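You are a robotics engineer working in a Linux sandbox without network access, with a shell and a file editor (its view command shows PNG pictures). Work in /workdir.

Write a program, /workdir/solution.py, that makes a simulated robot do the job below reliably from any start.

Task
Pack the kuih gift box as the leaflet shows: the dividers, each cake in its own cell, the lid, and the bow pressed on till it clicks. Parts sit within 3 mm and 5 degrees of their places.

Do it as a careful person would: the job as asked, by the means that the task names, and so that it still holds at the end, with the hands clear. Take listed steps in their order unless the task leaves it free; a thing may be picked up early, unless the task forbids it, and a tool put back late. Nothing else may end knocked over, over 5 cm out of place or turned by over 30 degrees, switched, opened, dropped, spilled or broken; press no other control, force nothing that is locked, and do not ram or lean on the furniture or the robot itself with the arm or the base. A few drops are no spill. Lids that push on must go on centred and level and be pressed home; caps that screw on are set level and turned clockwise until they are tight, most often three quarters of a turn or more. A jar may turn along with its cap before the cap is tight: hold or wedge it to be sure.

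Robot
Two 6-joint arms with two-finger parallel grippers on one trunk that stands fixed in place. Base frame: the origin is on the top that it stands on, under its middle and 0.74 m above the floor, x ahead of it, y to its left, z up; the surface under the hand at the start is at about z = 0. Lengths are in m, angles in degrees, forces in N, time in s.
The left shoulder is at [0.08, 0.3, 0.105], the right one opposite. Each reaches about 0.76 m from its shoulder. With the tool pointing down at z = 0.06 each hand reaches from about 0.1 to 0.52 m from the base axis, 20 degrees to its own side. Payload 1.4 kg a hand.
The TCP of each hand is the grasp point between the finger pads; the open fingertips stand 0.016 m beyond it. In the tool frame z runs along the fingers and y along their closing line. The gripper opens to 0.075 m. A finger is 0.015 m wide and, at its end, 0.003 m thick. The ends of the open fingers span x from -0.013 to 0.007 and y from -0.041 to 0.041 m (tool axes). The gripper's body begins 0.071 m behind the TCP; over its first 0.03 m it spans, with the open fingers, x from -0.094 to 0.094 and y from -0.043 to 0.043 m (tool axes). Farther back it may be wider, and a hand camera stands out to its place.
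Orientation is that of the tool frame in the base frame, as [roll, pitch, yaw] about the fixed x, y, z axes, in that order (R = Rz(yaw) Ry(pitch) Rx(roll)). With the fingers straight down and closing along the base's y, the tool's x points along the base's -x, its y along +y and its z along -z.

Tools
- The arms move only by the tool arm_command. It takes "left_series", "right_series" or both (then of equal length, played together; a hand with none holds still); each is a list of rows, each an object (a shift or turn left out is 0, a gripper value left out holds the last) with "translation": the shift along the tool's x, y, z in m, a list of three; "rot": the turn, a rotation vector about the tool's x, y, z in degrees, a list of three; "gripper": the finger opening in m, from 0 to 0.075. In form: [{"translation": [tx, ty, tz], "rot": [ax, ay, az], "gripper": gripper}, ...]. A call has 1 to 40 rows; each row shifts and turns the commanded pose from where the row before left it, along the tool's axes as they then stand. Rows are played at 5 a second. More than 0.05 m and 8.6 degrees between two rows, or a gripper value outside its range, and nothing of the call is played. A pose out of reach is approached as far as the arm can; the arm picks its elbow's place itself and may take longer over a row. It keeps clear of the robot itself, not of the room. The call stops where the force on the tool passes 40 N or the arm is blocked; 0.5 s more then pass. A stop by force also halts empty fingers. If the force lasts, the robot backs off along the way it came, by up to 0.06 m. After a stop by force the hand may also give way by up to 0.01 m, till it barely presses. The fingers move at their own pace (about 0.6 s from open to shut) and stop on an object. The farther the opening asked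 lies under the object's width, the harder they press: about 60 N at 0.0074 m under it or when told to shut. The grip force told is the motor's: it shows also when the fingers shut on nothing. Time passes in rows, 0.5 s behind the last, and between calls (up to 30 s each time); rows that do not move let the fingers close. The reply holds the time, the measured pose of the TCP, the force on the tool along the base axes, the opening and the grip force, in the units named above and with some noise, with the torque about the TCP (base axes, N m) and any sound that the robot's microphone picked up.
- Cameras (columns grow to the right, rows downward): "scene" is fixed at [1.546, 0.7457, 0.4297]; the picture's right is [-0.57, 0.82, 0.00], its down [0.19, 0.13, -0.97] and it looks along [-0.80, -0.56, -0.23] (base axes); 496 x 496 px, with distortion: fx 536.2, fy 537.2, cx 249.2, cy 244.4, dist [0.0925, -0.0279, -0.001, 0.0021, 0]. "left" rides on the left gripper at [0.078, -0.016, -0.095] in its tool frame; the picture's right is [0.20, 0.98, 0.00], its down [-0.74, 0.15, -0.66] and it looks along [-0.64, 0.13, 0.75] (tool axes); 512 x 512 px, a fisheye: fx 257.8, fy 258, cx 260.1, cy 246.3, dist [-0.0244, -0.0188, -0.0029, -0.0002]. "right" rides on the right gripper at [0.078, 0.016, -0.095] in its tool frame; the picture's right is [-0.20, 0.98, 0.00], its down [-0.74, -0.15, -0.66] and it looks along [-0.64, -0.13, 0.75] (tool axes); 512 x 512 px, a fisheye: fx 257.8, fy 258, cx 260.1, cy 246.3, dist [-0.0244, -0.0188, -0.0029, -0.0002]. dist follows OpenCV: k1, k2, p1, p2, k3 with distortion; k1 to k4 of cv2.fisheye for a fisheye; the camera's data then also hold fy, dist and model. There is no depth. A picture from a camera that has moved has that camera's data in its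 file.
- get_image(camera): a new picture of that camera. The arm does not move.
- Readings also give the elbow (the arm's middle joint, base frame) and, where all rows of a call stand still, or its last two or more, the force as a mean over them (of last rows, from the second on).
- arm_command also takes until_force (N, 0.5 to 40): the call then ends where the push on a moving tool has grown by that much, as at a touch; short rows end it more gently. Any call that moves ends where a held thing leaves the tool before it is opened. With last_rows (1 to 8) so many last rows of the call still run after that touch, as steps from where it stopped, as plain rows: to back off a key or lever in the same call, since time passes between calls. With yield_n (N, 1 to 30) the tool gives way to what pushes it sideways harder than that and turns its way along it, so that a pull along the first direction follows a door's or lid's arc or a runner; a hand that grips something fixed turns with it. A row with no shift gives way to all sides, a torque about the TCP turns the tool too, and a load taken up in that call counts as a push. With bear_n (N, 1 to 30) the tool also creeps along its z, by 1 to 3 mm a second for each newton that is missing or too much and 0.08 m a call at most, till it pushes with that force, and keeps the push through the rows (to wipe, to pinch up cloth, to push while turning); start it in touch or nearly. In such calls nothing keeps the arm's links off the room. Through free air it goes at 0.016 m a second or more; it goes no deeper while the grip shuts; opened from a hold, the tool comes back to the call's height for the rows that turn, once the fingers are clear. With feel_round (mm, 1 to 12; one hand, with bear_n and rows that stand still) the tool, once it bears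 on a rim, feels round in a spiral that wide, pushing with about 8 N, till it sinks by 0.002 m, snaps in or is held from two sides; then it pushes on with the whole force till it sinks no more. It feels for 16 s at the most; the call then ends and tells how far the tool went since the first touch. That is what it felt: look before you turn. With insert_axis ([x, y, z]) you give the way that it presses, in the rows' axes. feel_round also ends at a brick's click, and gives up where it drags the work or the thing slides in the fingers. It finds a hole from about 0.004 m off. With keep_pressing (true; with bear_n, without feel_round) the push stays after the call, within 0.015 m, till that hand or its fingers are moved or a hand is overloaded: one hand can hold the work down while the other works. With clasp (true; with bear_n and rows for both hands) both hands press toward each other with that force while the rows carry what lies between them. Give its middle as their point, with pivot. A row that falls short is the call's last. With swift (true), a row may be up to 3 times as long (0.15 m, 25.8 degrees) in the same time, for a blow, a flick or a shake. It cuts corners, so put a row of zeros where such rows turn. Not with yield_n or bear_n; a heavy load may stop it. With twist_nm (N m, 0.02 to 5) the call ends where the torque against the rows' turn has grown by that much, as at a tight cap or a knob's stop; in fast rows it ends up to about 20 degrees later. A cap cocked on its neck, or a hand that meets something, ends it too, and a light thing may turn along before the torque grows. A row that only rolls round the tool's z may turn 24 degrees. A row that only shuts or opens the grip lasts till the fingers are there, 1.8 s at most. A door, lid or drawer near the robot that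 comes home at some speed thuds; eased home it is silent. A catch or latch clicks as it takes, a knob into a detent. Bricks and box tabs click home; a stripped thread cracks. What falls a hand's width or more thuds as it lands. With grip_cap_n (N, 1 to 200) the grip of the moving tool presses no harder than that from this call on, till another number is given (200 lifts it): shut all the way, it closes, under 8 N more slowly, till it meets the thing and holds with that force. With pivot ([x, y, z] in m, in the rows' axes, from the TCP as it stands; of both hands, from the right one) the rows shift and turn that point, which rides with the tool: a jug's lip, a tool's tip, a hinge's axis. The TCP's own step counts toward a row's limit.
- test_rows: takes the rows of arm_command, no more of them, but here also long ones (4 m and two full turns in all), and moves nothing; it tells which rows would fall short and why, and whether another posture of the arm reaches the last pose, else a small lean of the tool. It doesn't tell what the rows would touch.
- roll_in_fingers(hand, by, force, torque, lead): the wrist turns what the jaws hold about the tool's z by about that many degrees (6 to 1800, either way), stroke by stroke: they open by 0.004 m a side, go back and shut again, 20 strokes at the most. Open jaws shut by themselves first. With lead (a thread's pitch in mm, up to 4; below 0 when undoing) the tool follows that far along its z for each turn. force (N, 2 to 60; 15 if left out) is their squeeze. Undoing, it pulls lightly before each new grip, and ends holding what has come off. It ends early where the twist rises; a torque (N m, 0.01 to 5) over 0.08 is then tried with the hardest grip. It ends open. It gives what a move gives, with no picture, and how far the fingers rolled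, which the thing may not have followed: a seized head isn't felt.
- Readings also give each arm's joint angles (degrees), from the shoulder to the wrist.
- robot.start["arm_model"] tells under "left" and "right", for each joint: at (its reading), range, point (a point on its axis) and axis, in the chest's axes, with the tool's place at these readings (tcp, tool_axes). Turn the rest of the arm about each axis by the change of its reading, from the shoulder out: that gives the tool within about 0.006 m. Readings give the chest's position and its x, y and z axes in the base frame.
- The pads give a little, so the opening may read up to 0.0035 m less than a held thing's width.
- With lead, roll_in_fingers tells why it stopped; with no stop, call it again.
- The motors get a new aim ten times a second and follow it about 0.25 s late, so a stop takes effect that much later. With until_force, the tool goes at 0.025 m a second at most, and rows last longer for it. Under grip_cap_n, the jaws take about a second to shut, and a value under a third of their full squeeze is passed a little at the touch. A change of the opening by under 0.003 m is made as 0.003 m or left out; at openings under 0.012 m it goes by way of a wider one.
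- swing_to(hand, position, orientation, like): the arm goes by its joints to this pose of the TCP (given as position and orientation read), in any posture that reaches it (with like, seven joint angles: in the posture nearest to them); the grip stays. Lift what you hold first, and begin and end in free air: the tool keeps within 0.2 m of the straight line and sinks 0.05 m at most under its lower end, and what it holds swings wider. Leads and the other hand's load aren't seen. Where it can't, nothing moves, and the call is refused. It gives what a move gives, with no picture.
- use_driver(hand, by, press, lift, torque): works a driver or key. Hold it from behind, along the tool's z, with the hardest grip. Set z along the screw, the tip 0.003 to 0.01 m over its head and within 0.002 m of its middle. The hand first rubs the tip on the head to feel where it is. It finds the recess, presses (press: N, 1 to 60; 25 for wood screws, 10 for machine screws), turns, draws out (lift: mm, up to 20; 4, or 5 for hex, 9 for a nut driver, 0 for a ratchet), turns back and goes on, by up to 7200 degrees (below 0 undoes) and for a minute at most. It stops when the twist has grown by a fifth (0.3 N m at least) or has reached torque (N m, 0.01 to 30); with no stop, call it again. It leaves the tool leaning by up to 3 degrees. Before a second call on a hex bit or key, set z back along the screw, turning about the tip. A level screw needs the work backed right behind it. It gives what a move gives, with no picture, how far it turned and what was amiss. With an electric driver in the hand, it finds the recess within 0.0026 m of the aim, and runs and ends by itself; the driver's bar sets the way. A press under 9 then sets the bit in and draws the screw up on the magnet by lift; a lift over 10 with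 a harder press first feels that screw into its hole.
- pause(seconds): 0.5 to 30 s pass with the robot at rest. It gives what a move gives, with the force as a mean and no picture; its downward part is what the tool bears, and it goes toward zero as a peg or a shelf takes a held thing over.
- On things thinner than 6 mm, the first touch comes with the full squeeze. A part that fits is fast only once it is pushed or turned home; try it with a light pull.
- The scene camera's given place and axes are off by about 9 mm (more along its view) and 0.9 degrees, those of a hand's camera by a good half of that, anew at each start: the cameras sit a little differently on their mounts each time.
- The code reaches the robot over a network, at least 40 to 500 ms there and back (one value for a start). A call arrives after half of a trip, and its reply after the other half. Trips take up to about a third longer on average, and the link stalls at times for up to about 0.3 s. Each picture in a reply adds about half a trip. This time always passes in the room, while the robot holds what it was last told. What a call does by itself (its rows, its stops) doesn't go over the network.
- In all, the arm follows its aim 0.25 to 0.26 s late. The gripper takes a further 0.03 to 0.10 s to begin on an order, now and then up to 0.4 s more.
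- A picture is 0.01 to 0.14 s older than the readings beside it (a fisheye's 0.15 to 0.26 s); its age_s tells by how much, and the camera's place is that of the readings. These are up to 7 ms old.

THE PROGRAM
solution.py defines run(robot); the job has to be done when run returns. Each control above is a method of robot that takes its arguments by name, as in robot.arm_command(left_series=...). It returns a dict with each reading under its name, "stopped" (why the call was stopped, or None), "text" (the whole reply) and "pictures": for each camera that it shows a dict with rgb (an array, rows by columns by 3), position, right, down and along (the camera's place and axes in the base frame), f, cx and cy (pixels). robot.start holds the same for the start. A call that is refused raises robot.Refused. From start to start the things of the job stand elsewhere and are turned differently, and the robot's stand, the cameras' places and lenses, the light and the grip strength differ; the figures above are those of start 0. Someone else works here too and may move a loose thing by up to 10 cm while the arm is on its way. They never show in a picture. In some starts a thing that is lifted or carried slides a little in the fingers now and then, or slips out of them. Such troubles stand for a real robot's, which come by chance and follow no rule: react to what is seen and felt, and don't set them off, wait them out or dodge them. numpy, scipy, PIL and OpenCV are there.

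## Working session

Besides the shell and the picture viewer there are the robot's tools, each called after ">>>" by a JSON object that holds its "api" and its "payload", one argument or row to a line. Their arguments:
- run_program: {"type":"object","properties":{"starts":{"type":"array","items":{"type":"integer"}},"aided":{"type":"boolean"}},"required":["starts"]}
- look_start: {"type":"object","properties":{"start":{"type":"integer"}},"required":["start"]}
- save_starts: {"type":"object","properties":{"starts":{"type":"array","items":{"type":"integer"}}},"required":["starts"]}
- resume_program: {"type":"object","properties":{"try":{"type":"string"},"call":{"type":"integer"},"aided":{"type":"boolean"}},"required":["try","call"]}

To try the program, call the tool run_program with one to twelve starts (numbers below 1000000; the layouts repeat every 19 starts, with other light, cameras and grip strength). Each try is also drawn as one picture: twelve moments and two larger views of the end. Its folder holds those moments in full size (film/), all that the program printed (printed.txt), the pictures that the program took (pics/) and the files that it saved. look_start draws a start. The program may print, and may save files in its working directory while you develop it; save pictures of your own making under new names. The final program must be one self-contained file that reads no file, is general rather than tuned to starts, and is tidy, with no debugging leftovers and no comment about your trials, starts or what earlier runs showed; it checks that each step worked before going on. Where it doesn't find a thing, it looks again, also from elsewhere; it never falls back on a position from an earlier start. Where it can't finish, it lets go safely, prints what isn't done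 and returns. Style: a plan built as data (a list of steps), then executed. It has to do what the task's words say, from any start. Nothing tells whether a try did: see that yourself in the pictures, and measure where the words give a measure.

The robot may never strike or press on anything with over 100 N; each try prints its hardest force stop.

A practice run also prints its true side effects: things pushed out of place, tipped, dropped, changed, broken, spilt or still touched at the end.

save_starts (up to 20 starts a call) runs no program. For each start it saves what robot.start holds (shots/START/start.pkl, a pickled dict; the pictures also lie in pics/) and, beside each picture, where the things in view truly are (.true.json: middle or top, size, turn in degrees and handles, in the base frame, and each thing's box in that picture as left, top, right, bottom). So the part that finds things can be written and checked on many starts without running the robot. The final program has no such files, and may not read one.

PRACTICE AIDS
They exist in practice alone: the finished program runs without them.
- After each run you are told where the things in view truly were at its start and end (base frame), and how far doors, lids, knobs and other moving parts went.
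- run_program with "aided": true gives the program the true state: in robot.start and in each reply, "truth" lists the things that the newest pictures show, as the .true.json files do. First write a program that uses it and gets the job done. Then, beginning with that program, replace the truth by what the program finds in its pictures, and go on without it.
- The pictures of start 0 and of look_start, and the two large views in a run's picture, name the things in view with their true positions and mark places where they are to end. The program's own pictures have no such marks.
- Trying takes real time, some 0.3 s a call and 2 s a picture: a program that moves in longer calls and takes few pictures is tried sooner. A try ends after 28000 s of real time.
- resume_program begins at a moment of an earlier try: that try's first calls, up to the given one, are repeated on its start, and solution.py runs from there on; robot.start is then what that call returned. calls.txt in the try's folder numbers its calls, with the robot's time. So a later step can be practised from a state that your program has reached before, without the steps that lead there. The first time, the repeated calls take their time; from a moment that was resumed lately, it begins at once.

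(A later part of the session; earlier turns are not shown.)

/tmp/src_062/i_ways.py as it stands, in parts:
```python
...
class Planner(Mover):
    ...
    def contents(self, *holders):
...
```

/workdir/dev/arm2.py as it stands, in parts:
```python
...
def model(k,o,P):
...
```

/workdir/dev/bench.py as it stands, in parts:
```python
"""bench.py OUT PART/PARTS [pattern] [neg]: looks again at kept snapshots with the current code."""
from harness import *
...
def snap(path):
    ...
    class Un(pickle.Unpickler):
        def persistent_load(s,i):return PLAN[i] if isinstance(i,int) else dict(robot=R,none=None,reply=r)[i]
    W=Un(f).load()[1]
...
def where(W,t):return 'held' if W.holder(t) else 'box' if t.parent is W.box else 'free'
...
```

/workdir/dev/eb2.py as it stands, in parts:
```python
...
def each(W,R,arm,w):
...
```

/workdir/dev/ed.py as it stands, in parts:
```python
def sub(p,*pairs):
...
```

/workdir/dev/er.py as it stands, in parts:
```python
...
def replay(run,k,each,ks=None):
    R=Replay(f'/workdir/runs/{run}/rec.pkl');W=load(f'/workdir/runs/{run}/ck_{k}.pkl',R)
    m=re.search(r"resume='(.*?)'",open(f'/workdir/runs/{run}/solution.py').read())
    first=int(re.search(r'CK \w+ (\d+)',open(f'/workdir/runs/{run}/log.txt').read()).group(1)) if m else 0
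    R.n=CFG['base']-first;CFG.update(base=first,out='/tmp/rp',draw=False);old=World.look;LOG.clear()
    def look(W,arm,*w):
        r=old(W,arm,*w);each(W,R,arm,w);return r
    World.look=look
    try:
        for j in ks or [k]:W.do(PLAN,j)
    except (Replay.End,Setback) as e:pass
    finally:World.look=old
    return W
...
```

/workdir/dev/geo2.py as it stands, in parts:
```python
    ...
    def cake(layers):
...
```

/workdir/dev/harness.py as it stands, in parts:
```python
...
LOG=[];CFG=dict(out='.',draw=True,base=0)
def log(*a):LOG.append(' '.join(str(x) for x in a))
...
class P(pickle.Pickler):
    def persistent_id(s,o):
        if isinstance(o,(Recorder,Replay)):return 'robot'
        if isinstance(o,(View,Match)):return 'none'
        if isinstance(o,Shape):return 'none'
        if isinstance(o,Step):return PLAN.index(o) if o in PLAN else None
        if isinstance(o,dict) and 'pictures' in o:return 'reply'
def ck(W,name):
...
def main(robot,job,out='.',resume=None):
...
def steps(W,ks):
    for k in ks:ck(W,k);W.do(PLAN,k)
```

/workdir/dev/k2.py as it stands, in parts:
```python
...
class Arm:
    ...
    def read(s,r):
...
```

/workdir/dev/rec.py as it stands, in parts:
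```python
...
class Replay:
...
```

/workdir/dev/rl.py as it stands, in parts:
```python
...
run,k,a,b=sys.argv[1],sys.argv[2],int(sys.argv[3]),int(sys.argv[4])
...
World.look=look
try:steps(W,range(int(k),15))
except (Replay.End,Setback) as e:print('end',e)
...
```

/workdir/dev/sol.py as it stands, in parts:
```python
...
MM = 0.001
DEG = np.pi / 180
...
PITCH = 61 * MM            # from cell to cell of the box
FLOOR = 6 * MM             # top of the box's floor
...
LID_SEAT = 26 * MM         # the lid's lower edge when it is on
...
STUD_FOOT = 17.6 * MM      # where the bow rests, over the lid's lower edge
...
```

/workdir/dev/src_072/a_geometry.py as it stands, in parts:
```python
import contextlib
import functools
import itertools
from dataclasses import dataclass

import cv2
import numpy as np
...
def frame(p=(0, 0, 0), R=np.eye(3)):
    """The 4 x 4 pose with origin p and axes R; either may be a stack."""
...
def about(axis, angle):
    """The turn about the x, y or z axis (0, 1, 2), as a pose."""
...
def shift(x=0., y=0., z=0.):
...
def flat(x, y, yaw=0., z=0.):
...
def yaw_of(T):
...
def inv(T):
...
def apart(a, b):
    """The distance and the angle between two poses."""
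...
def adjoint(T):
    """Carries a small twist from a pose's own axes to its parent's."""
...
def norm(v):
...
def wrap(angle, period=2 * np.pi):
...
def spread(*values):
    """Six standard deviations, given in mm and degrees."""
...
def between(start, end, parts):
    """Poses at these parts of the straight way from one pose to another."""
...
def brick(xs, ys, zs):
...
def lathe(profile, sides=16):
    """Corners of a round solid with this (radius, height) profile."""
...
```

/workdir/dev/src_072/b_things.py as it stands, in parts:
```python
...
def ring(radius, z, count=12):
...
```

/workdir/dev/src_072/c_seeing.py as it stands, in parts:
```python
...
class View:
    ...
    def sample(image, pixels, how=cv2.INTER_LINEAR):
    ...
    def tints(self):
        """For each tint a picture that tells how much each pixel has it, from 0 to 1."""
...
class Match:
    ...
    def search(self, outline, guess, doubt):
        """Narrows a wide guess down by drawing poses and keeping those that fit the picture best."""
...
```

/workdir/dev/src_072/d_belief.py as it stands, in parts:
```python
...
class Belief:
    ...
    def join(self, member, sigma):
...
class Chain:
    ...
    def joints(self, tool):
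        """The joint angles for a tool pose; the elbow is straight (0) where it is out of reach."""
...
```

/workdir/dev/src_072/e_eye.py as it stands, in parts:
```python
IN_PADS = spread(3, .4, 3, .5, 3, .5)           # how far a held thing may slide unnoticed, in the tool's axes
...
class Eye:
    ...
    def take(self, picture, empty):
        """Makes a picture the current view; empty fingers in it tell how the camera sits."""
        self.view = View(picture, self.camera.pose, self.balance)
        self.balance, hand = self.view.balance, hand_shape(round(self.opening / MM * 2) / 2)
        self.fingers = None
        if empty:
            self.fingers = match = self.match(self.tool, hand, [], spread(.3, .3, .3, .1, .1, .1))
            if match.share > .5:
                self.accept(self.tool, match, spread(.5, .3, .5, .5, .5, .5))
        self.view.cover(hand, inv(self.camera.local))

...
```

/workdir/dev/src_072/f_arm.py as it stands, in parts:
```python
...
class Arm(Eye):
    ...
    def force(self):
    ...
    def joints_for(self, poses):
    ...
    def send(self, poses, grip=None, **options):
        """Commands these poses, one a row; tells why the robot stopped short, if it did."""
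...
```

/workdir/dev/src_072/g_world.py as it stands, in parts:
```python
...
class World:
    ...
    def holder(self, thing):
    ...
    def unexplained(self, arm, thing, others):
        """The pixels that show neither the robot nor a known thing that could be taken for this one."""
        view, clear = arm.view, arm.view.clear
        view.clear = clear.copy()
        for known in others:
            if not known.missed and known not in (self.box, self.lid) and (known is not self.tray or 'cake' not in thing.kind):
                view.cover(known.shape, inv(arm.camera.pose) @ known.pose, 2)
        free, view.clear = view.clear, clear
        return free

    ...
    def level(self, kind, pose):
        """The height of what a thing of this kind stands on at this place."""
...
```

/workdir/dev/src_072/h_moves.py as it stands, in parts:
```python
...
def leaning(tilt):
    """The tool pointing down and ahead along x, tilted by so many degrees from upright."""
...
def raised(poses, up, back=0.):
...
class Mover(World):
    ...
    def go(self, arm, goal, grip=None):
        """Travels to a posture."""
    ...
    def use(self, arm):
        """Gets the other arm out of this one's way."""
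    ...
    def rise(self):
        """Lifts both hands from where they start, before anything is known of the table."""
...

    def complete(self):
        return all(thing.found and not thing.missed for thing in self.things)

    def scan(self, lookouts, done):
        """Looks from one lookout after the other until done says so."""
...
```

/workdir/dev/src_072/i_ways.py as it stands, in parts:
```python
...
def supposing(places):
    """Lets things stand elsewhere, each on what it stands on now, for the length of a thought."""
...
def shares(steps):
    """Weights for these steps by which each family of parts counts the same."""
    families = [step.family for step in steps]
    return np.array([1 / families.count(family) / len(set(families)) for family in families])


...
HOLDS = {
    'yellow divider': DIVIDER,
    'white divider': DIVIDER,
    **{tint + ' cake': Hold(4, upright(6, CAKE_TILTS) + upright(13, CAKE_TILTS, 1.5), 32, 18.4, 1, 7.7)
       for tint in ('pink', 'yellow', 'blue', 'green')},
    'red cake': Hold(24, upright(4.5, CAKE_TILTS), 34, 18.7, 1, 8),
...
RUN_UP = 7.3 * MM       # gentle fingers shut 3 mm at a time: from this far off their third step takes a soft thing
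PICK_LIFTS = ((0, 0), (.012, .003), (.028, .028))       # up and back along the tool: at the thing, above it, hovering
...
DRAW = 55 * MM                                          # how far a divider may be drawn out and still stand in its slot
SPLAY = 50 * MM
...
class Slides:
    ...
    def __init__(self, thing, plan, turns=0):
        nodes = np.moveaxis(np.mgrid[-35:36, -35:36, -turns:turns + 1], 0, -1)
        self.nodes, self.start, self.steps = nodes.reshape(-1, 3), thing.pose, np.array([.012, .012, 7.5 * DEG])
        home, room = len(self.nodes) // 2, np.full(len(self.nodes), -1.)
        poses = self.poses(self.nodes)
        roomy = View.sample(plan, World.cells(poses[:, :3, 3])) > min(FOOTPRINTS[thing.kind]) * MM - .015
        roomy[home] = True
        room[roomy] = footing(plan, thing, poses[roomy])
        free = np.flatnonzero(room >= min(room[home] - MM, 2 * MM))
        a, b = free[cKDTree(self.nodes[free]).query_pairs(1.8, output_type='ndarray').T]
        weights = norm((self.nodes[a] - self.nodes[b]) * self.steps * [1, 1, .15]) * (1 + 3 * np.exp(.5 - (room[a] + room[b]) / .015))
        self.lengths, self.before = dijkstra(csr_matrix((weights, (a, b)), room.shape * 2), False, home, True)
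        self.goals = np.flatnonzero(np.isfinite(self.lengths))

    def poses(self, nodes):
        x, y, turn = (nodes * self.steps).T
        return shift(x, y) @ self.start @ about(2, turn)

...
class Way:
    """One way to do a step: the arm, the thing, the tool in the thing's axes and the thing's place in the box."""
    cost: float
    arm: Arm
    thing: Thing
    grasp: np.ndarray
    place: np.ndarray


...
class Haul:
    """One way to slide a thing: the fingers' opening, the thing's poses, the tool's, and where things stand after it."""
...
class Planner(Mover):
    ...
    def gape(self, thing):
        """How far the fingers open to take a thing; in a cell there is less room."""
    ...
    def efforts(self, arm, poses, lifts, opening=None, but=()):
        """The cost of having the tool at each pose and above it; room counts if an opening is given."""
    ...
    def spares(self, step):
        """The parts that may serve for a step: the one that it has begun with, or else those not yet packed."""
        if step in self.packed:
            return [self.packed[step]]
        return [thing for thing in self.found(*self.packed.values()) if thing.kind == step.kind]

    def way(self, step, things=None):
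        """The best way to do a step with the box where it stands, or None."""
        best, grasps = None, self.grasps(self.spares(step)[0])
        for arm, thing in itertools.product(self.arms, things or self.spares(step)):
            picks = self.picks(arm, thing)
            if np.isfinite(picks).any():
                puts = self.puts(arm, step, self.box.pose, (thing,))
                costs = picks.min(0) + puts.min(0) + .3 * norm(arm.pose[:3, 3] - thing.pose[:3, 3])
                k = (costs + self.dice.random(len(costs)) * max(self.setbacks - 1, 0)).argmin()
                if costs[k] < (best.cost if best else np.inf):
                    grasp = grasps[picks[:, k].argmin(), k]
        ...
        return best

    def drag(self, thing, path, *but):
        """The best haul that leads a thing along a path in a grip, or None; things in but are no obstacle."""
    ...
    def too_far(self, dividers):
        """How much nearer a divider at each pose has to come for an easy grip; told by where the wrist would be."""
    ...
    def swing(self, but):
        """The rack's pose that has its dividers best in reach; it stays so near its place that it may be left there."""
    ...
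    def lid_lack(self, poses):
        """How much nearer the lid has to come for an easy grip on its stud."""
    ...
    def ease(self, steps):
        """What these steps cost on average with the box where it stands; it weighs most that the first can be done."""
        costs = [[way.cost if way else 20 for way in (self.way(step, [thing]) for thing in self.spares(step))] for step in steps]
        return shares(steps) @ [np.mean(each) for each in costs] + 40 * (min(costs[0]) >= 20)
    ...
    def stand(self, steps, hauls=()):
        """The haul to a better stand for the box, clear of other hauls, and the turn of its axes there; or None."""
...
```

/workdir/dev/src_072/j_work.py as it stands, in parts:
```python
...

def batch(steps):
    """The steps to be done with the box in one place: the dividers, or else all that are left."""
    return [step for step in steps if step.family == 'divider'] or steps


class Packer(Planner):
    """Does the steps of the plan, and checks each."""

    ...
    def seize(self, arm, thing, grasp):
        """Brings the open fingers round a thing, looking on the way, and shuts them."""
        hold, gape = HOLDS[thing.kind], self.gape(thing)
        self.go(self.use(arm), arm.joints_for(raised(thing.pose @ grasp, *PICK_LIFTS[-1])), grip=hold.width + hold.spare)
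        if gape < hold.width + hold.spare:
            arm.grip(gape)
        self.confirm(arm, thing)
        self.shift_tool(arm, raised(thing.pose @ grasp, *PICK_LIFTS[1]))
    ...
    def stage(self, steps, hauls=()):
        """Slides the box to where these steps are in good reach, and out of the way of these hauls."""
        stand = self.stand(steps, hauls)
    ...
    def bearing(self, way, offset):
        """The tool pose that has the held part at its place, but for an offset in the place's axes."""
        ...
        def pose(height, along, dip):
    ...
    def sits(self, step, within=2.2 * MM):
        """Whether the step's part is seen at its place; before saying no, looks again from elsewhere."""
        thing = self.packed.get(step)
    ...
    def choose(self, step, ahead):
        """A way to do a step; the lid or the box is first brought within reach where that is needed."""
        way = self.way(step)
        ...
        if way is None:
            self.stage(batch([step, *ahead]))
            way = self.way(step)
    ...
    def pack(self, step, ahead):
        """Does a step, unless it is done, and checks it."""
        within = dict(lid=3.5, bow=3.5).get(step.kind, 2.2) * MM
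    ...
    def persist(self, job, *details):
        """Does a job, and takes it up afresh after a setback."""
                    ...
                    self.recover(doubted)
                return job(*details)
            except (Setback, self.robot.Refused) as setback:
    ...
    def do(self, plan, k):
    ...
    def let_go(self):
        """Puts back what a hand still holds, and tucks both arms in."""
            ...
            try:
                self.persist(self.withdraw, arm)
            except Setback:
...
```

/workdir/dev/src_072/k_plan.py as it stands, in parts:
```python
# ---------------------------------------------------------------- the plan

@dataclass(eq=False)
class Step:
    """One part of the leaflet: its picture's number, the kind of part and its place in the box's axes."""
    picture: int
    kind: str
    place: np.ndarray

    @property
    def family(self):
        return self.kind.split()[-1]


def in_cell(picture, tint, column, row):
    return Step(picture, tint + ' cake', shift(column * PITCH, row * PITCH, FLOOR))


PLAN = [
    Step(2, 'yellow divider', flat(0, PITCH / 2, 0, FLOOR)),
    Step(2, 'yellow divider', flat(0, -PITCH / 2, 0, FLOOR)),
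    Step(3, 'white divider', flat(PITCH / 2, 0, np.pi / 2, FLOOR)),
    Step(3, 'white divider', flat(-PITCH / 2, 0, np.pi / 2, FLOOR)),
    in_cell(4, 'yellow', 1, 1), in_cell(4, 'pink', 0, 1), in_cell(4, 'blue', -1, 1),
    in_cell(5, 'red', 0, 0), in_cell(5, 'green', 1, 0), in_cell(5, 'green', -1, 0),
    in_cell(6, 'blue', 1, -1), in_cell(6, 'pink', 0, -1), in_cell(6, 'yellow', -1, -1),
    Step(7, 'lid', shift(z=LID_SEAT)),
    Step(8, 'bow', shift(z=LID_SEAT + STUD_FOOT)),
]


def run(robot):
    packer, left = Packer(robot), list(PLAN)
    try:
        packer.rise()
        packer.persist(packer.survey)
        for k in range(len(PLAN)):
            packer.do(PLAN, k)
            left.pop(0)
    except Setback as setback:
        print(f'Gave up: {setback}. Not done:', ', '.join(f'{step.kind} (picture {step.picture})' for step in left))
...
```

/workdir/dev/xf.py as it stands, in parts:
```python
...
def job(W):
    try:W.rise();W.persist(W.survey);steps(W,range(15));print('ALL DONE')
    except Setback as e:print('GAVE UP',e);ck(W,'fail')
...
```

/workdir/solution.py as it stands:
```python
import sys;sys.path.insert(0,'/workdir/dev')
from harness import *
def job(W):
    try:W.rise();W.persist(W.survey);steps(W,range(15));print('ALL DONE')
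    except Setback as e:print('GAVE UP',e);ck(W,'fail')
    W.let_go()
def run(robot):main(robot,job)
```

```bash
cd /workdir/dev; cat > /tmp/p.py <<'EOF'
import re
from ed import sub
sub('src/h_moves.py',"""    def complete(self):
        return all(thing.found and not thing.missed for thing in self.things)

""","")
sub('src/e_eye.py',"""        self.fingers = None
""","","self.fingers = match = ","match = ")
# tugs, spelt out
sub('src/i_ways.py',
s0:=re.search(r'    def tugs\(self.*?        return hauls\n',open('src/i_ways.py').read(),re.S).group(0),
'''    def drawn_out(self, divider, rack):
        """Where a divider is best drawn to along its slot, with the rack at this pose."""
        start = rack @ divider.local
        lack = self.too_far(start)
        ends = start @ shift(np.array([-1, 1]) * min(lack + .01, DRAW) - divider.local[0, 3])
        end = ends[self.too_far(ends).argmin()]
        return start if lack < .02 or self.too_far(end) > lack - .012 else end

    def tugs(self, *but):
        """The hauls that bring far dividers within reach along their slots; the first also swings the rack."""
        rack, hauls, after, marks = self.rack, [], {}, np.linspace(0, 1, 6)
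        goal = self.swing(but) if self.contents(rack) else None
        for divider in sorted(self.contents(rack), key=lambda divider: self.too_far(divider.pose)):
            with supposing(after):
                end = self.drawn_out(divider, goal)
                swung = between(rack.pose, goal, marks) @ divider.local
                path = np.r_[swung, between(swung[-1], end, marks[1:])]
                haul = apart(divider.pose, end) @ [1, .1] > .01 and self.drag(divider, path, *but)
            if haul:
                haul.after = {rack: goal, divider: inv(goal) @ end}
                hauls, after = hauls + [haul], after | haul.after
        return hauls
''')
sub('src/i_ways.py',"self.nodes, self.start, self.steps = ","self.nodes, self.start, self.pitch = ","* self.steps * [1, 1, .15]","* self.pitch * [1, 1, .15]","(nodes * self.steps).T","(nodes * self.pitch).T")
sub('src/j_work.py',
re.search(r'    def do\(self, plan.*?\n\n',open('src/j_work.py').read(),re.S).group(0),"",
'''def batch(steps):
    """The steps to be done with the box in one place: the dividers, or else all that are left."""
    return [step for step in steps if step.family == 'divider'] or steps


''',"",
"self.stage(batch([step, *ahead]))","self.stage([step, *ahead])",
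'"""Does the steps of the plan, and checks each."""','"""Does the STEPS of the plan, and checks each."""',
'''"""Does a step, unless it is done, and checks it."""''','''"""Puts a part in its place, unless it is there, and checks it; those ahead go in with the box where it stands."""''',
'"""Whether the step\'s part is seen at its place;','"""Whether a part is seen at its place;',
'"""A way to do a step;','"""A way to put a part in;',
'Slides the box to where these steps are in good reach','Slides the box to where these parts go in with ease')
sub('src/i_ways.py',
'Weights for these steps by which each family of parts counts the same.','Weights for these parts by which each family counts the same.',
'One way to do a step:','One way to put a part in:',
'The parts that may serve for a step: the one that it has begun with, or else those not yet packed.','The things that may serve as a part: the one that was taken for it, or else those not yet packed.',
'The best way to do a step with','The best way to put a part in with',
'What these steps cost on average with the box where it stands; it weighs most that the first can be done.','What these parts cost on average with the box where it stands; it weighs most that the first can go in.')
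for f in ('src/i_ways.py','src/j_work.py'):
    s=open(f).read()
    s=re.sub(r'\bstep\b(?! takes)','part',s);s=re.sub(r'\bsteps\b','parts',s).replace('STEPS','steps');open(f,'w').write(s)
open('src/k_plan.py','w').write('''# ---------------------------------------------------------------- the plan

@dataclass(eq=False)
class Part:
    """One part of the leaflet: its picture's number, its kind and its place in the box's axes."""
    picture: int
    kind: str
    place: np.ndarray

    @property
    def family(self):
        return self.kind.split()[-1]


@dataclass
class Step:
    """One step of the plan: what it is called, the packer's job that does it, and that job's arguments."""
    title: str
    job: Callable
    details: tuple = ()


def in_cell(picture, tint, column, row):
    return Part(picture, tint + ' cake', shift(column * PITCH, row * PITCH, FLOOR))


def packing(parts, later=()):
    """A step for each of these parts; they and the later ones are to go in with the box in one place."""
    return [Step(f'put in the {part.kind} of picture {part.picture}', Packer.pack, (part, [*parts[k + 1:], *later]))
            for k, part in enumerate(parts)]


DIVIDERS = [Part(2, 'yellow divider', flat(0, PITCH / 2, 0, FLOOR)),
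            Part(2, 'yellow divider', flat(0, -PITCH / 2, 0, FLOOR)),
            Part(3, 'white divider', flat(PITCH / 2, 0, np.pi / 2, FLOOR)),
            Part(3, 'white divider', flat(-PITCH / 2, 0, np.pi / 2, FLOOR))]
CAKES = [in_cell(4, 'yellow', 1, 1), in_cell(4, 'pink', 0, 1), in_cell(4, 'blue', -1, 1),
         in_cell(5, 'red', 0, 0), in_cell(5, 'green', 1, 0), in_cell(5, 'green', -1, 0),
         in_cell(6, 'blue', 1, -1), in_cell(6, 'pink', 0, -1), in_cell(6, 'yellow', -1, -1)]
LID = Part(7, 'lid', shift(z=LID_SEAT))
BOW = Part(8, 'bow', shift(z=LID_SEAT + STUD_FOOT))

PLAN = [
    Step('lift the hands', Packer.rise),
    Step('find everything', Packer.survey),
    Step('draw far dividers within reach', Packer.draw_dividers, (DIVIDERS,)),
    Step('stand the box for the dividers', Packer.stage, (DIVIDERS,)),
    *packing(DIVIDERS),
    Step('draw a far lid within reach', Packer.draw_lid, ([*CAKES, LID, BOW],)),
    Step('stand the box for the cakes', Packer.stage, ([*CAKES, LID, BOW],)),
    *packing(CAKES, [LID, BOW]),
    *[Step(f'check the {cake.kind} of picture {cake.picture} again', Packer.pack, (cake, [])) for cake in CAKES],
    Step('press the lid on', Packer.pack, (LID, [BOW])),
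    Step('press the bow on till it clicks', Packer.pack, (BOW, [])),
]


def run(robot):
    packer, left = Packer(robot), list(PLAN)
    try:
        while left:
            packer.persist(left[0].job, *left[0].details)
            left.pop(0)
    except Setback as setback:
        print(f'Gave up: {setback}. Not done:', '; '.join(step.title for step in left))
    packer.let_go()
    if not left:
        print('The box is packed.')
''')
sub('src/j_work.py',"return job(*details)","return job(self, *details)","self.persist(self.withdraw, arm)","self.persist(Packer.withdraw, arm)")
sub('src/a_geometry.py',"import contextlib\n",'''"""Packs the kuih gift box as its leaflet shows: four dividers, nine cakes, the lid and the bow.

The hand cameras find each thing by its colours and match its outline to a model. All matches go into one Kalman
filter, which also learns how the arms and the cameras truly stand. What lies out of easy reach is first drawn
nearer, and the box is slid to where the hands can work in it. Every step is checked by sight and by feel, and is
taken up afresh after a setback. The plan is at the end of the file.
"""
import contextlib
''',"from dataclasses import dataclass\n","from dataclasses import dataclass\nfrom typing import Callable\n")
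# harness
sub('harness.py',"if isinstance(o,Step):return PLAN.index(o) if o in PLAN else None","if isinstance(o,Part):return PARTS.index(o) if o in PARTS else None",
"return PLAN[i] if","return PARTS[i] if","LOG=[];","PARTS=DIVIDERS+CAKES+[LID,BOW]\nLOG=[];",
"    for k in ks:ck(W,k);W.do(PLAN,k)","    for k in ks:ck(W,k);log('STEP',PLAN[k].title);W.persist(PLAN[k].job,*PLAN[k].details)")
sub('bench.py',"return PLAN[i] if","return PARTS[i] if")
sub('xf.py',"W.rise();W.persist(W.survey);steps(W,range(15))","steps(W,range(len(PLAN)))")
sub('rl.py',"range(int(k),15)","range(int(k),len(PLAN))")
sub('snap.py',"range(15)","range(2,len(PLAN))","W.do(PLAN,k)","W.persist(PLAN[k].job,*PLAN[k].details)")
sub('er.py',"W.do(PLAN,j)","W.persist(PLAN[j].job,*PLAN[j].details)")
EOF
python3 - < /tmp/p.py; python3 build.py xf.py; python3 -c "import sol;print(len(sol.PLAN))"; grep -n "\bpart\b" src/i_ways.py src/j_work.py | grep -v "def \|part\.\|, part\b\|(part" | cut -c1-170; cat res.sh; awk 'length>120{print FILENAME":"FNR":"$0}' src/*.py
```

```text
30
src/i_ways.py:119:    """One way to put a part in: the arm, the thing, the tool in the thing's axes and the thing's place in the box."""
src/i_ways.py:187:        """The things that may serve as a part: the one that was taken for it, or else those not yet packed."""
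src/i_ways.py:188:        if part in self.packed:
src/i_ways.py:189:            return [self.packed[part]]
src/i_ways.py:193:        """The best way to put a part in with the box where it stands, or None."""
src/j_work.py:33:        """Lowers a held part slowly, and makes sure that it has not come to rest on something."""
src/j_work.py:165:        """The tool pose that has the held part at its place, but for an offset in the place's axes."""
src/j_work.py:231:        """Whether a part is seen at its place; before saying no, looks again from elsewhere."""
src/j_work.py:250:        """A way to put a part in; the lid or the box is first brought within reach where that is needed."""
src/j_work.py:253:            self.draw_lid([part])
src/j_work.py:256:            self.stage([part, *ahead])
src/j_work.py:263:        """Takes a part and brings it to its place."""
src/j_work.py:267:            self.packed[part] = thing
src/j_work.py:277:        """Puts a part in its place, unless it is there, and checks it; those ahead go in with the box where it stands."""
src/j_work.py:311:        """Returns a held part to where it was taken from."""
#!/bin/bash
# res.sh RUN k0 [k1]: builds a solution that resumes at step k0
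cd /workdir/dev; sed "s/RUN/$1/; s/K0/$2/g; s/K1/${3:-15}/" xr.py > /tmp/xr.py; python3 build.py /tmp/xr.py; grep "CK $2 " ../runs/$1/log.txt
src/b_things.py:90:    balls += [(78, camera_y, -95, 16), (88, camera_y, -107, 16), (52, camera_y, -112, 11), (26, camera_y / 2, -122, 11), (4, 0, -128, 14)]
src/b_things.py:101:        [('steel', [(x, side * (x - 2), z) for side in (1, -1) for x, z in ((102, 0), (102, 4), (109, 11), (112, 10))])])),
src/b_things.py:108:                 + [('gold', lathe([(14.2, 16), (14.2, 17.6)])), ('gold', lathe([(7.8, 17.6), (7.8, 31.3), (6.8, 32.3)]))]),
src/b_things.py:123:    'leaflet': Shape([('paper', [on_leaflet(u, v, 2) for u in (-4, 432) for v in (0, 307)] + brick([-195], (-216, 216), [0])),
src/b_things.py:160:    'full rack': (360, [('yellow', True, ring(30, 10)), ('yellow', True, brick((-50, -25, 0, 25, 50), (-48, -16), [20])),
src/c_seeing.py:150:                has += np.maximum(self.sample(self.tints[tint], spots) / usual, self.sample(self.tints['glare'], spots)).sum()
src/e_eye.py:20:        return np.c_[adjoint(inv(self.local)) * IN_PADS, spread(.3, .3, .3, .1, .1, 3 * (self.kind == 'lid')) * np.eye(6)]
src/f_arm.py:126:            if self.send((shift(z=-depth) @ self.aim)[None].repeat(3, 0)) or self.clicks > clicks or self.force[2] > force:
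src/g_world.py:117:            if not known.missed and known not in (self.box, self.lid) and (known is not self.tray or 'cake' not in thing.kind):
src/g_world.py:177:            if holder.found and holder.kind != kind and (abs((inv(holder.pose) @ pose)[:2, 3]) < holder.shape.high[0]).all():
src/h_moves.py:14:    return arm.chain.joints(frame(arm.chain.base) @ about(2, np.asarray(heading) * DEG) @ shift(out, 0, up) @ leaning(tilt))
src/h_moves.py:53:        lifted = [arm.joints_for(raised(tools, up, back)) for up, back in ((.02, .02), (.04, 0), (.05, .05), (.1, .05), (.15, .15))]
src/i_ways.py:100:        weights = norm((self.nodes[a] - self.nodes[b]) * self.pitch * [1, 1, .15]) * (1 + 3 * np.exp(.5 - (room[a] + room[b]) / .015))
src/i_ways.py:129:    """One way to slide a thing: the fingers' opening, the thing's poses, the tool's, and where things stand after it."""
src/i_ways.py:157:        return hold.width + (RUN_UP if thing.family == 'cake' and self.level(thing.kind, thing.pose) == FLOOR else hold.spare)
src/i_ways.py:179:        return hold.costs + self.efforts(arm, thing.pose @ hold.grasps, PICK_LIFTS, self.gape(thing), (thing, *under, *but))
src/i_ways.py:214:            room = self.room(arm, q, gape, (thing, thing.parent, *self.contents(thing, thing.parent or thing), *but), alone=True)
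src/i_ways.py:234:        return poses[np.where(rooms >= min(rooms[0], 4 * MM), np.maximum(worst - DRAW + .015, 0) + fuss, np.inf).argmin()]
src/i_ways.py:260:        """For each arm, the tool poses that have a fingertip on the lid, their costs and the way they lie from its middle."""
src/i_ways.py:281:                least, best = efforts.min(), Haul(arm, self.lid, SPLAY, path, poses[:, efforts.argmin()], {self.lid: path[-1]})
src/i_ways.py:314:        costs = [[way.cost if way else 20 for way in (self.way(part, [thing]) for thing in self.spares(part))] for part in parts]
src/i_ways.py:338:        goals = slides.goals[(slides.nodes[slides.goals] @ [1, 1, 0] % 2 == 0) & (slides.nodes[slides.goals, 2] % 2 == 0)]
src/i_ways.py:350:            rough[(norm((poses - poses[k])[:, :3, 3]) < .03) & (abs(wrap(yaw_of(poses) - yaw_of(poses[k]))) < .3)] = np.inf
src/j_work.py:61:        self.go(self.use(arm), arm.joints_for(raised(thing.pose @ grasp, *PICK_LIFTS[-1])), grip=hold.width + hold.spare)
src/j_work.py:157:            if unhindered and self.lid_lack(unhindered.path[-1]) < (self.lid_lack(haul.path[-1]) - .015 if haul else np.inf):
src/j_work.py:188:            return self.bearing(way, shift(ahead * along, 0, height - FLOOR) @ far_end @ about(1, ahead * dip * DEG) @ inv(far_end))
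src/j_work.py:277:        """Puts a part in its place, unless it is there, and checks it; those ahead go in with the box where it stands."""
```

```bash
cd /workdir/dev; sed -i 's/:-15}/:-30}/' res.sh; cat > /tmp/p.py <<'EOF'
from ed import sub
sub('src/b_things.py',
"""    balls += [(78, camera_y, -95, 16), (88, camera_y, -107, 16), (52, camera_y, -112, 11), (26, camera_y / 2, -122, 11), (4, 0, -128, 14)]
""","""    balls += [(78, camera_y, -95, 16), (88, camera_y, -107, 16)]
    balls += [(52, camera_y, -112, 11), (26, camera_y / 2, -122, 11), (4, 0, -128, 14)]
""",
"""        [('steel', [(x, side * (x - 2), z) for side in (1, -1) for x, z in ((102, 0), (102, 4), (109, 11), (112, 10))])])),
""","""        [('steel', [(x, side * (x - 2), z) for side in (1, -1)
                    for x, z in ((102, 0), (102, 4), (109, 11), (112, 10))])])),
""",
"""[('gold', lathe([(14.2, 16), (14.2, 17.6)])), ('gold',""","""[('gold', lathe([(14.2, 16), (14.2, 17.6)])),
                    ('gold',""",
"""for v in (0, 307)] + brick(""","""for v in (0, 307)]
                       + brick(""",
"""[('yellow', True, ring(30, 10)), ('yellow',""","""[('yellow', True, ring(30, 10)),
                        ('yellow',""")
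sub('src/c_seeing.py',
"""                has += np.maximum(self.sample(self.tints[tint], spots) / usual, self.sample(self.tints['glare'], spots)).sum()
""","""                tinted, washed = (self.sample(self.tints[which], spots) for which in (tint, 'glare'))
                has += np.maximum(tinted / usual, washed).sum()
""")
sub('src/e_eye.py',
"""        return np.c_[adjoint(inv(self.local)) * IN_PADS, spread(.3, .3, .3, .1, .1, 3 * (self.kind == 'lid')) * np.eye(6)]
""","""        own = spread(.3, .3, .3, .1, .1, 3 * (self.kind == 'lid'))
        return np.c_[adjoint(inv(self.local)) * IN_PADS, np.diag(own)]
""")
sub('src/f_arm.py',
"""            if self.send((shift(z=-depth) @ self.aim)[None].repeat(3, 0)) or self.clicks > clicks or self.force[2] > force:
""","""            stopped = self.send((shift(z=-depth) @ self.aim)[None].repeat(3, 0))
            if stopped or self.clicks > clicks or self.force[2] > force:
""")
sub('src/g_world.py',
"""        for known in others:
            if not known.missed and known not in (self.box, self.lid) and (known is not self.tray or 'cake' not in thing.kind):
""","""        holders = [self.box, self.lid] + [self.tray] * (thing.family == 'cake')
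        for known in others:
            if not known.missed and known not in holders:
""",
"""            if holder.found and holder.kind != kind and (abs((inv(holder.pose) @ pose)[:2, 3]) < holder.shape.high[0]).all():
""","""            over = (abs((inv(holder.pose) @ pose)[:2, 3]) < holder.shape.high[0]).all()
            if over and holder.found and holder.kind != kind:
""")
sub('src/h_moves.py',
"""    return arm.chain.joints(frame(arm.chain.base) @ about(2, np.asarray(heading) * DEG) @ shift(out, 0, up) @ leaning(tilt))
""","""    facing = frame(arm.chain.base) @ about(2, np.asarray(heading) * DEG)
    return arm.chain.joints(facing @ shift(out, 0, up) @ leaning(tilt))
""",
"""raised(tools, up, back)) for up, back in""","""raised(tools, up, back))
                  for up, back in""")
sub('src/i_ways.py',
"""        weights = norm((self.nodes[a] - self.nodes[b]) * self.pitch * [1, 1, .15]) * (1 + 3 * np.exp(.5 - (room[a] + room[b]) / .015))
""","""        tight = np.exp(.5 - (room[a] + room[b]) / .015)
        weights = norm((self.nodes[a] - self.nodes[b]) * self.pitch * [1, 1, .15]) * (1 + 3 * tight)
""",
"the fingers' opening, the thing's poses, the tool's, and where things stand after it.","the fingers' opening, its poses and the tool's, and where things stand after it.",
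"""        return hold.width + (RUN_UP if thing.family == 'cake' and self.level(thing.kind, thing.pose) == FLOOR else hold.spare)
""","""        in_box = thing.family == 'cake' and self.level(thing.kind, thing.pose) == FLOOR
        return hold.width + (RUN_UP if in_box else hold.spare)
""",
"""        return hold.costs + self.efforts(arm, thing.pose @ hold.grasps, PICK_LIFTS, self.gape(thing), (thing, *under, *but))
""","""        poses = thing.pose @ hold.grasps
        return hold.costs + self.efforts(arm, poses, PICK_LIFTS, self.gape(thing), (thing, *under, *but))
""",
"""            room = self.room(arm, q, gape, (thing, thing.parent, *self.contents(thing, thing.parent or thing), *but), alone=True)
""","""            riding = thing, thing.parent, *self.contents(thing, thing.parent or thing)
            room = self.room(arm, q, gape, (*riding, *but), alone=True)
""",
"""        return poses[np.where(rooms >= min(rooms[0], 4 * MM), np.maximum(worst - DRAW + .015, 0) + fuss, np.inf).argmin()]
""","""        costs = np.maximum(worst - DRAW + .015, 0) + fuss
        return poses[np.where(rooms >= min(rooms[0], 4 * MM), costs, np.inf).argmin()]
""",
"For each arm, the tool poses that have a fingertip on the lid, their costs and the way they lie from its middle.","For each arm: the tool poses with a fingertip on the lid, their costs and their sides of its middle.",
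"""                least, best = efforts.min(), Haul(arm, self.lid, SPLAY, path, poses[:, efforts.argmin()], {self.lid: path[-1]})
""","""                least = efforts.min()
                best = Haul(arm, self.lid, SPLAY, path, poses[:, efforts.argmin()], {self.lid: path[-1]})
""",
"""for thing in self.spares(part))] for part in parts]""","""for thing in self.spares(part))]
                 for part in parts]""",
"""        goals = slides.goals[(slides.nodes[slides.goals] @ [1, 1, 0] % 2 == 0) & (slides.nodes[slides.goals, 2] % 2 == 0)]
""","""        column, row, turn = slides.nodes[slides.goals].T
        goals = slides.goals[((column + row) % 2 == 0) & (turn % 2 == 0)]
""",
"""            rough[(norm((poses - poses[k])[:, :3, 3]) < .03) & (abs(wrap(yaw_of(poses) - yaw_of(poses[k]))) < .3)] = np.inf
""","""            alike = (norm((poses - poses[k])[:, :3, 3]) < .03) & (abs(wrap(yaw_of(poses) - yaw_of(poses[k]))) < .3)
            rough[alike] = np.inf
""")
sub('src/j_work.py',
"""        hold, gape = HOLDS[thing.kind], self.gape(thing)
        self.go(self.use(arm), arm.joints_for(raised(thing.pose @ grasp, *PICK_LIFTS[-1])), grip=hold.width + hold.spare)
        if gape < hold.width + hold.spare:
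""","""        hold, gape = HOLDS[thing.kind], self.gape(thing)
        wide = hold.width + hold.spare
        self.go(self.use(arm), arm.joints_for(raised(thing.pose @ grasp, *PICK_LIFTS[-1])), grip=wide)
        if gape < wide:
""",
"""            if unhindered and self.lid_lack(unhindered.path[-1]) < (self.lid_lack(haul.path[-1]) - .015 if haul else np.inf):
""","""            lack = self.lid_lack(haul.path[-1]) if haul else np.inf
            if unhindered and self.lid_lack(unhindered.path[-1]) < lack - .015:
""",
"""            return self.bearing(way, shift(ahead * along, 0, height - FLOOR) @ far_end @ about(1, ahead * dip * DEG) @ inv(far_end))
""","""            dipped = far_end @ about(1, ahead * dip * DEG) @ inv(far_end)
            return self.bearing(way, shift(ahead * along, 0, height - FLOOR) @ dipped)
""",
"Puts a part in its place, unless it is there, and checks it; those ahead go in with the box where it stands.","Puts a part in its place, unless it is there, and checks it; those ahead count if the box must move.")
EOF
python3 - < /tmp/p.py; python3 build.py final; awk 'length>120' src/*.py | wc -l; cat dall.sh; python3 - <<'EOF'
import sys;sys.argv=['x']
from harness import *
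R=Replay('/workdir/runs/072_start22/rec.pkl');CFG['draw']=False
W=main(R,lambda W:steps(W,range(len(PLAN))),'/tmp/rp')
print([l for l in LOG if l.startswith('SITS')][-2:])
EOF
```

```text
0
#!/bin/bash
cd /workdir/dev; export OMP_NUM_THREADS=1 OPENBLAS_NUM_THREADS=1
tr ' ' '\n' < all.txt | xargs -P2 -n1 python3 dry.py 2>&1 | sort -k1.6n | sed 's/ \. \. \./ …/g; s/there is no way to take the/no way/; s/ to its place//'
real 101s cpu 110s looks 139 calls 489
['SITS bow True [ 0.3 -0.6  0. ] 0.5 -14.9', 'SITS bow True [ 0.4 -0.4 -0.1] 0.7 -14.7']
```

```bash
cd /workdir; ls; wc solution.py; cat dev/score.py; cmp solution.py dev/sol.py; grep -c DEBUG solution.py
```

```text
dev
pics
runs
shots
snap
solution.py
start0
  2251  14075 113437 solution.py
import numpy as np
CELLS={'yellow tapioca':[(1,1),(-1,-1)],'pink':[(0,1),(0,-1)],'blue':[(-1,1),(1,-1)],'green':[(1,0),(-1,0)],'red':[(0,0)]}
def score(tr):
    g=lambda n:[t for t in tr if n in t['name']]
    box=g('gift box')[0];best=None
    for q in (0,90):
        a=np.radians(box['yaw']+q);R=np.array([[np.cos(a),np.sin(a)],[-np.sin(a),np.cos(a)]]);out=[]
        def put(t,places,z,period,turn=0):
            p=R@(np.array(t['centre'][:2])-box['centre'][:2])*1e3
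            e=min(np.linalg.norm(np.r_[p-pl,t['centre'][2]*1e3-z]) for pl in places)
            ang=abs((t['yaw']-box['yaw']-q-turn+period/2)%period-period/2) if period else 0
            out.append((t['name'][0]+t['name'].split()[-1][0],e,max(ang,t.get('tilt',0))))
        for t in g('yellow div'):put(t,[(0,30.5),(0,-30.5)],17,180)
        for t in g('white div'):put(t,[(30.5,0),(-30.5,0)],17,180,90)
        for n,c in CELLS.items():
            for t in g(n):put(t,np.array(c)*61,19 if n=='red' else 20,0 if n=='red' else 90)
        for t in g('lid'):put(t,[(0,0)],42,90)
        for t in g('bow'):put(t,[(0,0)],61,0)
        if best is None or sum(o[1] for o in out)<sum(o[1] for o in best):best=out
    w=max(best,key=lambda o:o[1]);v=max(best,key=lambda o:o[2])
    return 'SCORE %d parts, worst %s %.1f mm, %s %.0f deg | '%(len(best),w[0],w[1],v[0],v[2])+' '.join('%.1f'%o[1] for o in best)
0
```

```bash
cd /workdir; sed -n 1,60p solution.py; cat dev/src/k_plan.py
```

```text
"""Packs the kuih gift box as its leaflet shows: four dividers, nine cakes, the lid and the bow.

The hand cameras find each thing by its colours and match its outline to a model. All matches go into one Kalman
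filter, which also learns how the arms and the cameras truly stand. What lies out of easy reach is first drawn
nearer, and the box is slid to where the hands can work in it. Every step is checked by sight and by feel, and is
taken up afresh after a setback. The plan is at the end of the file.
"""
import contextlib
import functools
import itertools
from dataclasses import dataclass
from typing import Callable

import cv2
import numpy as np
from scipy.sparse import csr_matrix
from scipy.sparse.csgraph import dijkstra
from scipy.spatial import ConvexHull, cKDTree
from scipy.spatial.transform import Rotation

MM = 0.001
DEG = np.pi / 180


# ---------------------------------------------------------------- rigid motions

def frame(p=(0, 0, 0), R=np.eye(3)):
    """The 4 x 4 pose with origin p and axes R; either may be a stack."""
    p, R = np.asarray(p, float), np.asarray(R, float)
    T = np.zeros(np.broadcast_shapes(p.shape[:-1], R.shape[:-2]) + (4, 4))
    T[..., :3, :3], T[..., :3, 3], T[..., 3, 3] = R, p, 1
    return T


def about(axis, angle):
    """The turn about the x, y or z axis (0, 1, 2), as a pose."""
    angle = np.asarray(angle, float)
    T, i, j = np.zeros(angle.shape + (4, 4)), (axis + 1) % 3, (axis + 2) % 3
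    T[..., axis, axis] = T[..., 3, 3] = 1
    T[..., i, i] = T[..., j, j] = np.cos(angle)
    T[..., j, i], T[..., i, j] = np.sin(angle), -np.sin(angle)
    return T


def shift(x=0., y=0., z=0.):
    return frame(np.stack(np.broadcast_arrays(x, y, z), -1))


def flat(x, y, yaw=0., z=0.):
    return shift(x, y, z) @ about(2, yaw)


def yaw_of(T):
    return np.arctan2(T[..., 1, 0], T[..., 0, 0])


def inv(T):
    R = np.swapaxes(T[..., :3, :3], -1, -2)
    return frame(-(R @ T[..., :3, 3:])[..., 0], R)

# ---------------------------------------------------------------- the plan

@dataclass(eq=False)
class Part:
    """One part of the leaflet: its picture's number, its kind and its place in the box's axes."""
    picture: int
    kind: str
    place: np.ndarray

    @property
    def family(self):
        return self.kind.split()[-1]


@dataclass
class Step:
    """One step of the plan: what it is called, the packer's job that does it, and that job's arguments."""
    title: str
    job: Callable
    details: tuple = ()


def in_cell(picture, tint, column, row):
    return Part(picture, tint + ' cake', shift(column * PITCH, row * PITCH, FLOOR))


def packing(parts, later=()):
    """A step for each of these parts; they and the later ones are to go in with the box in one place."""
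    return [Step(f'put in the {part.kind} of picture {part.picture}', Packer.pack, (part, [*parts[k + 1:], *later]))
            for k, part in enumerate(parts)]


DIVIDERS = [Part(2, 'yellow divider', flat(0, PITCH / 2, 0, FLOOR)),
            Part(2, 'yellow divider', flat(0, -PITCH / 2, 0, FLOOR)),
            Part(3, 'white divider', flat(PITCH / 2, 0, np.pi / 2, FLOOR)),
            Part(3, 'white divider', flat(-PITCH / 2, 0, np.pi / 2, FLOOR))]
CAKES = [in_cell(4, 'yellow', 1, 1), in_cell(4, 'pink', 0, 1), in_cell(4, 'blue', -1, 1),
         in_cell(5, 'red', 0, 0), in_cell(5, 'green', 1, 0), in_cell(5, 'green', -1, 0),
         in_cell(6, 'blue', 1, -1), in_cell(6, 'pink', 0, -1), in_cell(6, 'yellow', -1, -1)]
LID = Part(7, 'lid', shift(z=LID_SEAT))
BOW = Part(8, 'bow', shift(z=LID_SEAT + STUD_FOOT))

PLAN = [
    Step('lift the hands', Packer.rise),
    Step('find everything', Packer.survey),
    Step('draw far dividers within reach', Packer.draw_dividers, (DIVIDERS,)),
    Step('stand the box for the dividers', Packer.stage, (DIVIDERS,)),
    *packing(DIVIDERS),
    Step('draw a far lid within reach', Packer.draw_lid, ([*CAKES, LID, BOW],)),
    Step('stand the box for the cakes', Packer.stage, ([*CAKES, LID, BOW],)),
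    *packing(CAKES, [LID, BOW]),
    *[Step(f'check the {cake.kind} of picture {cake.picture} again', Packer.pack, (cake, [])) for cake in CAKES],
    Step('press the lid on', Packer.pack, (LID, [BOW])),
    Step('press the bow on till it clicks', Packer.pack, (BOW, [])),
]


def run(robot):
    packer, left = Packer(robot), list(PLAN)
    try:
        while left:
            packer.persist(left[0].job, *left[0].details)
            left.pop(0)
    except Setback as setback:
        print(f'Gave up: {setback}. Not done:', '; '.join(step.title for step in left))
    packer.let_go()
    if not left:
        print('The box is packed.')
```

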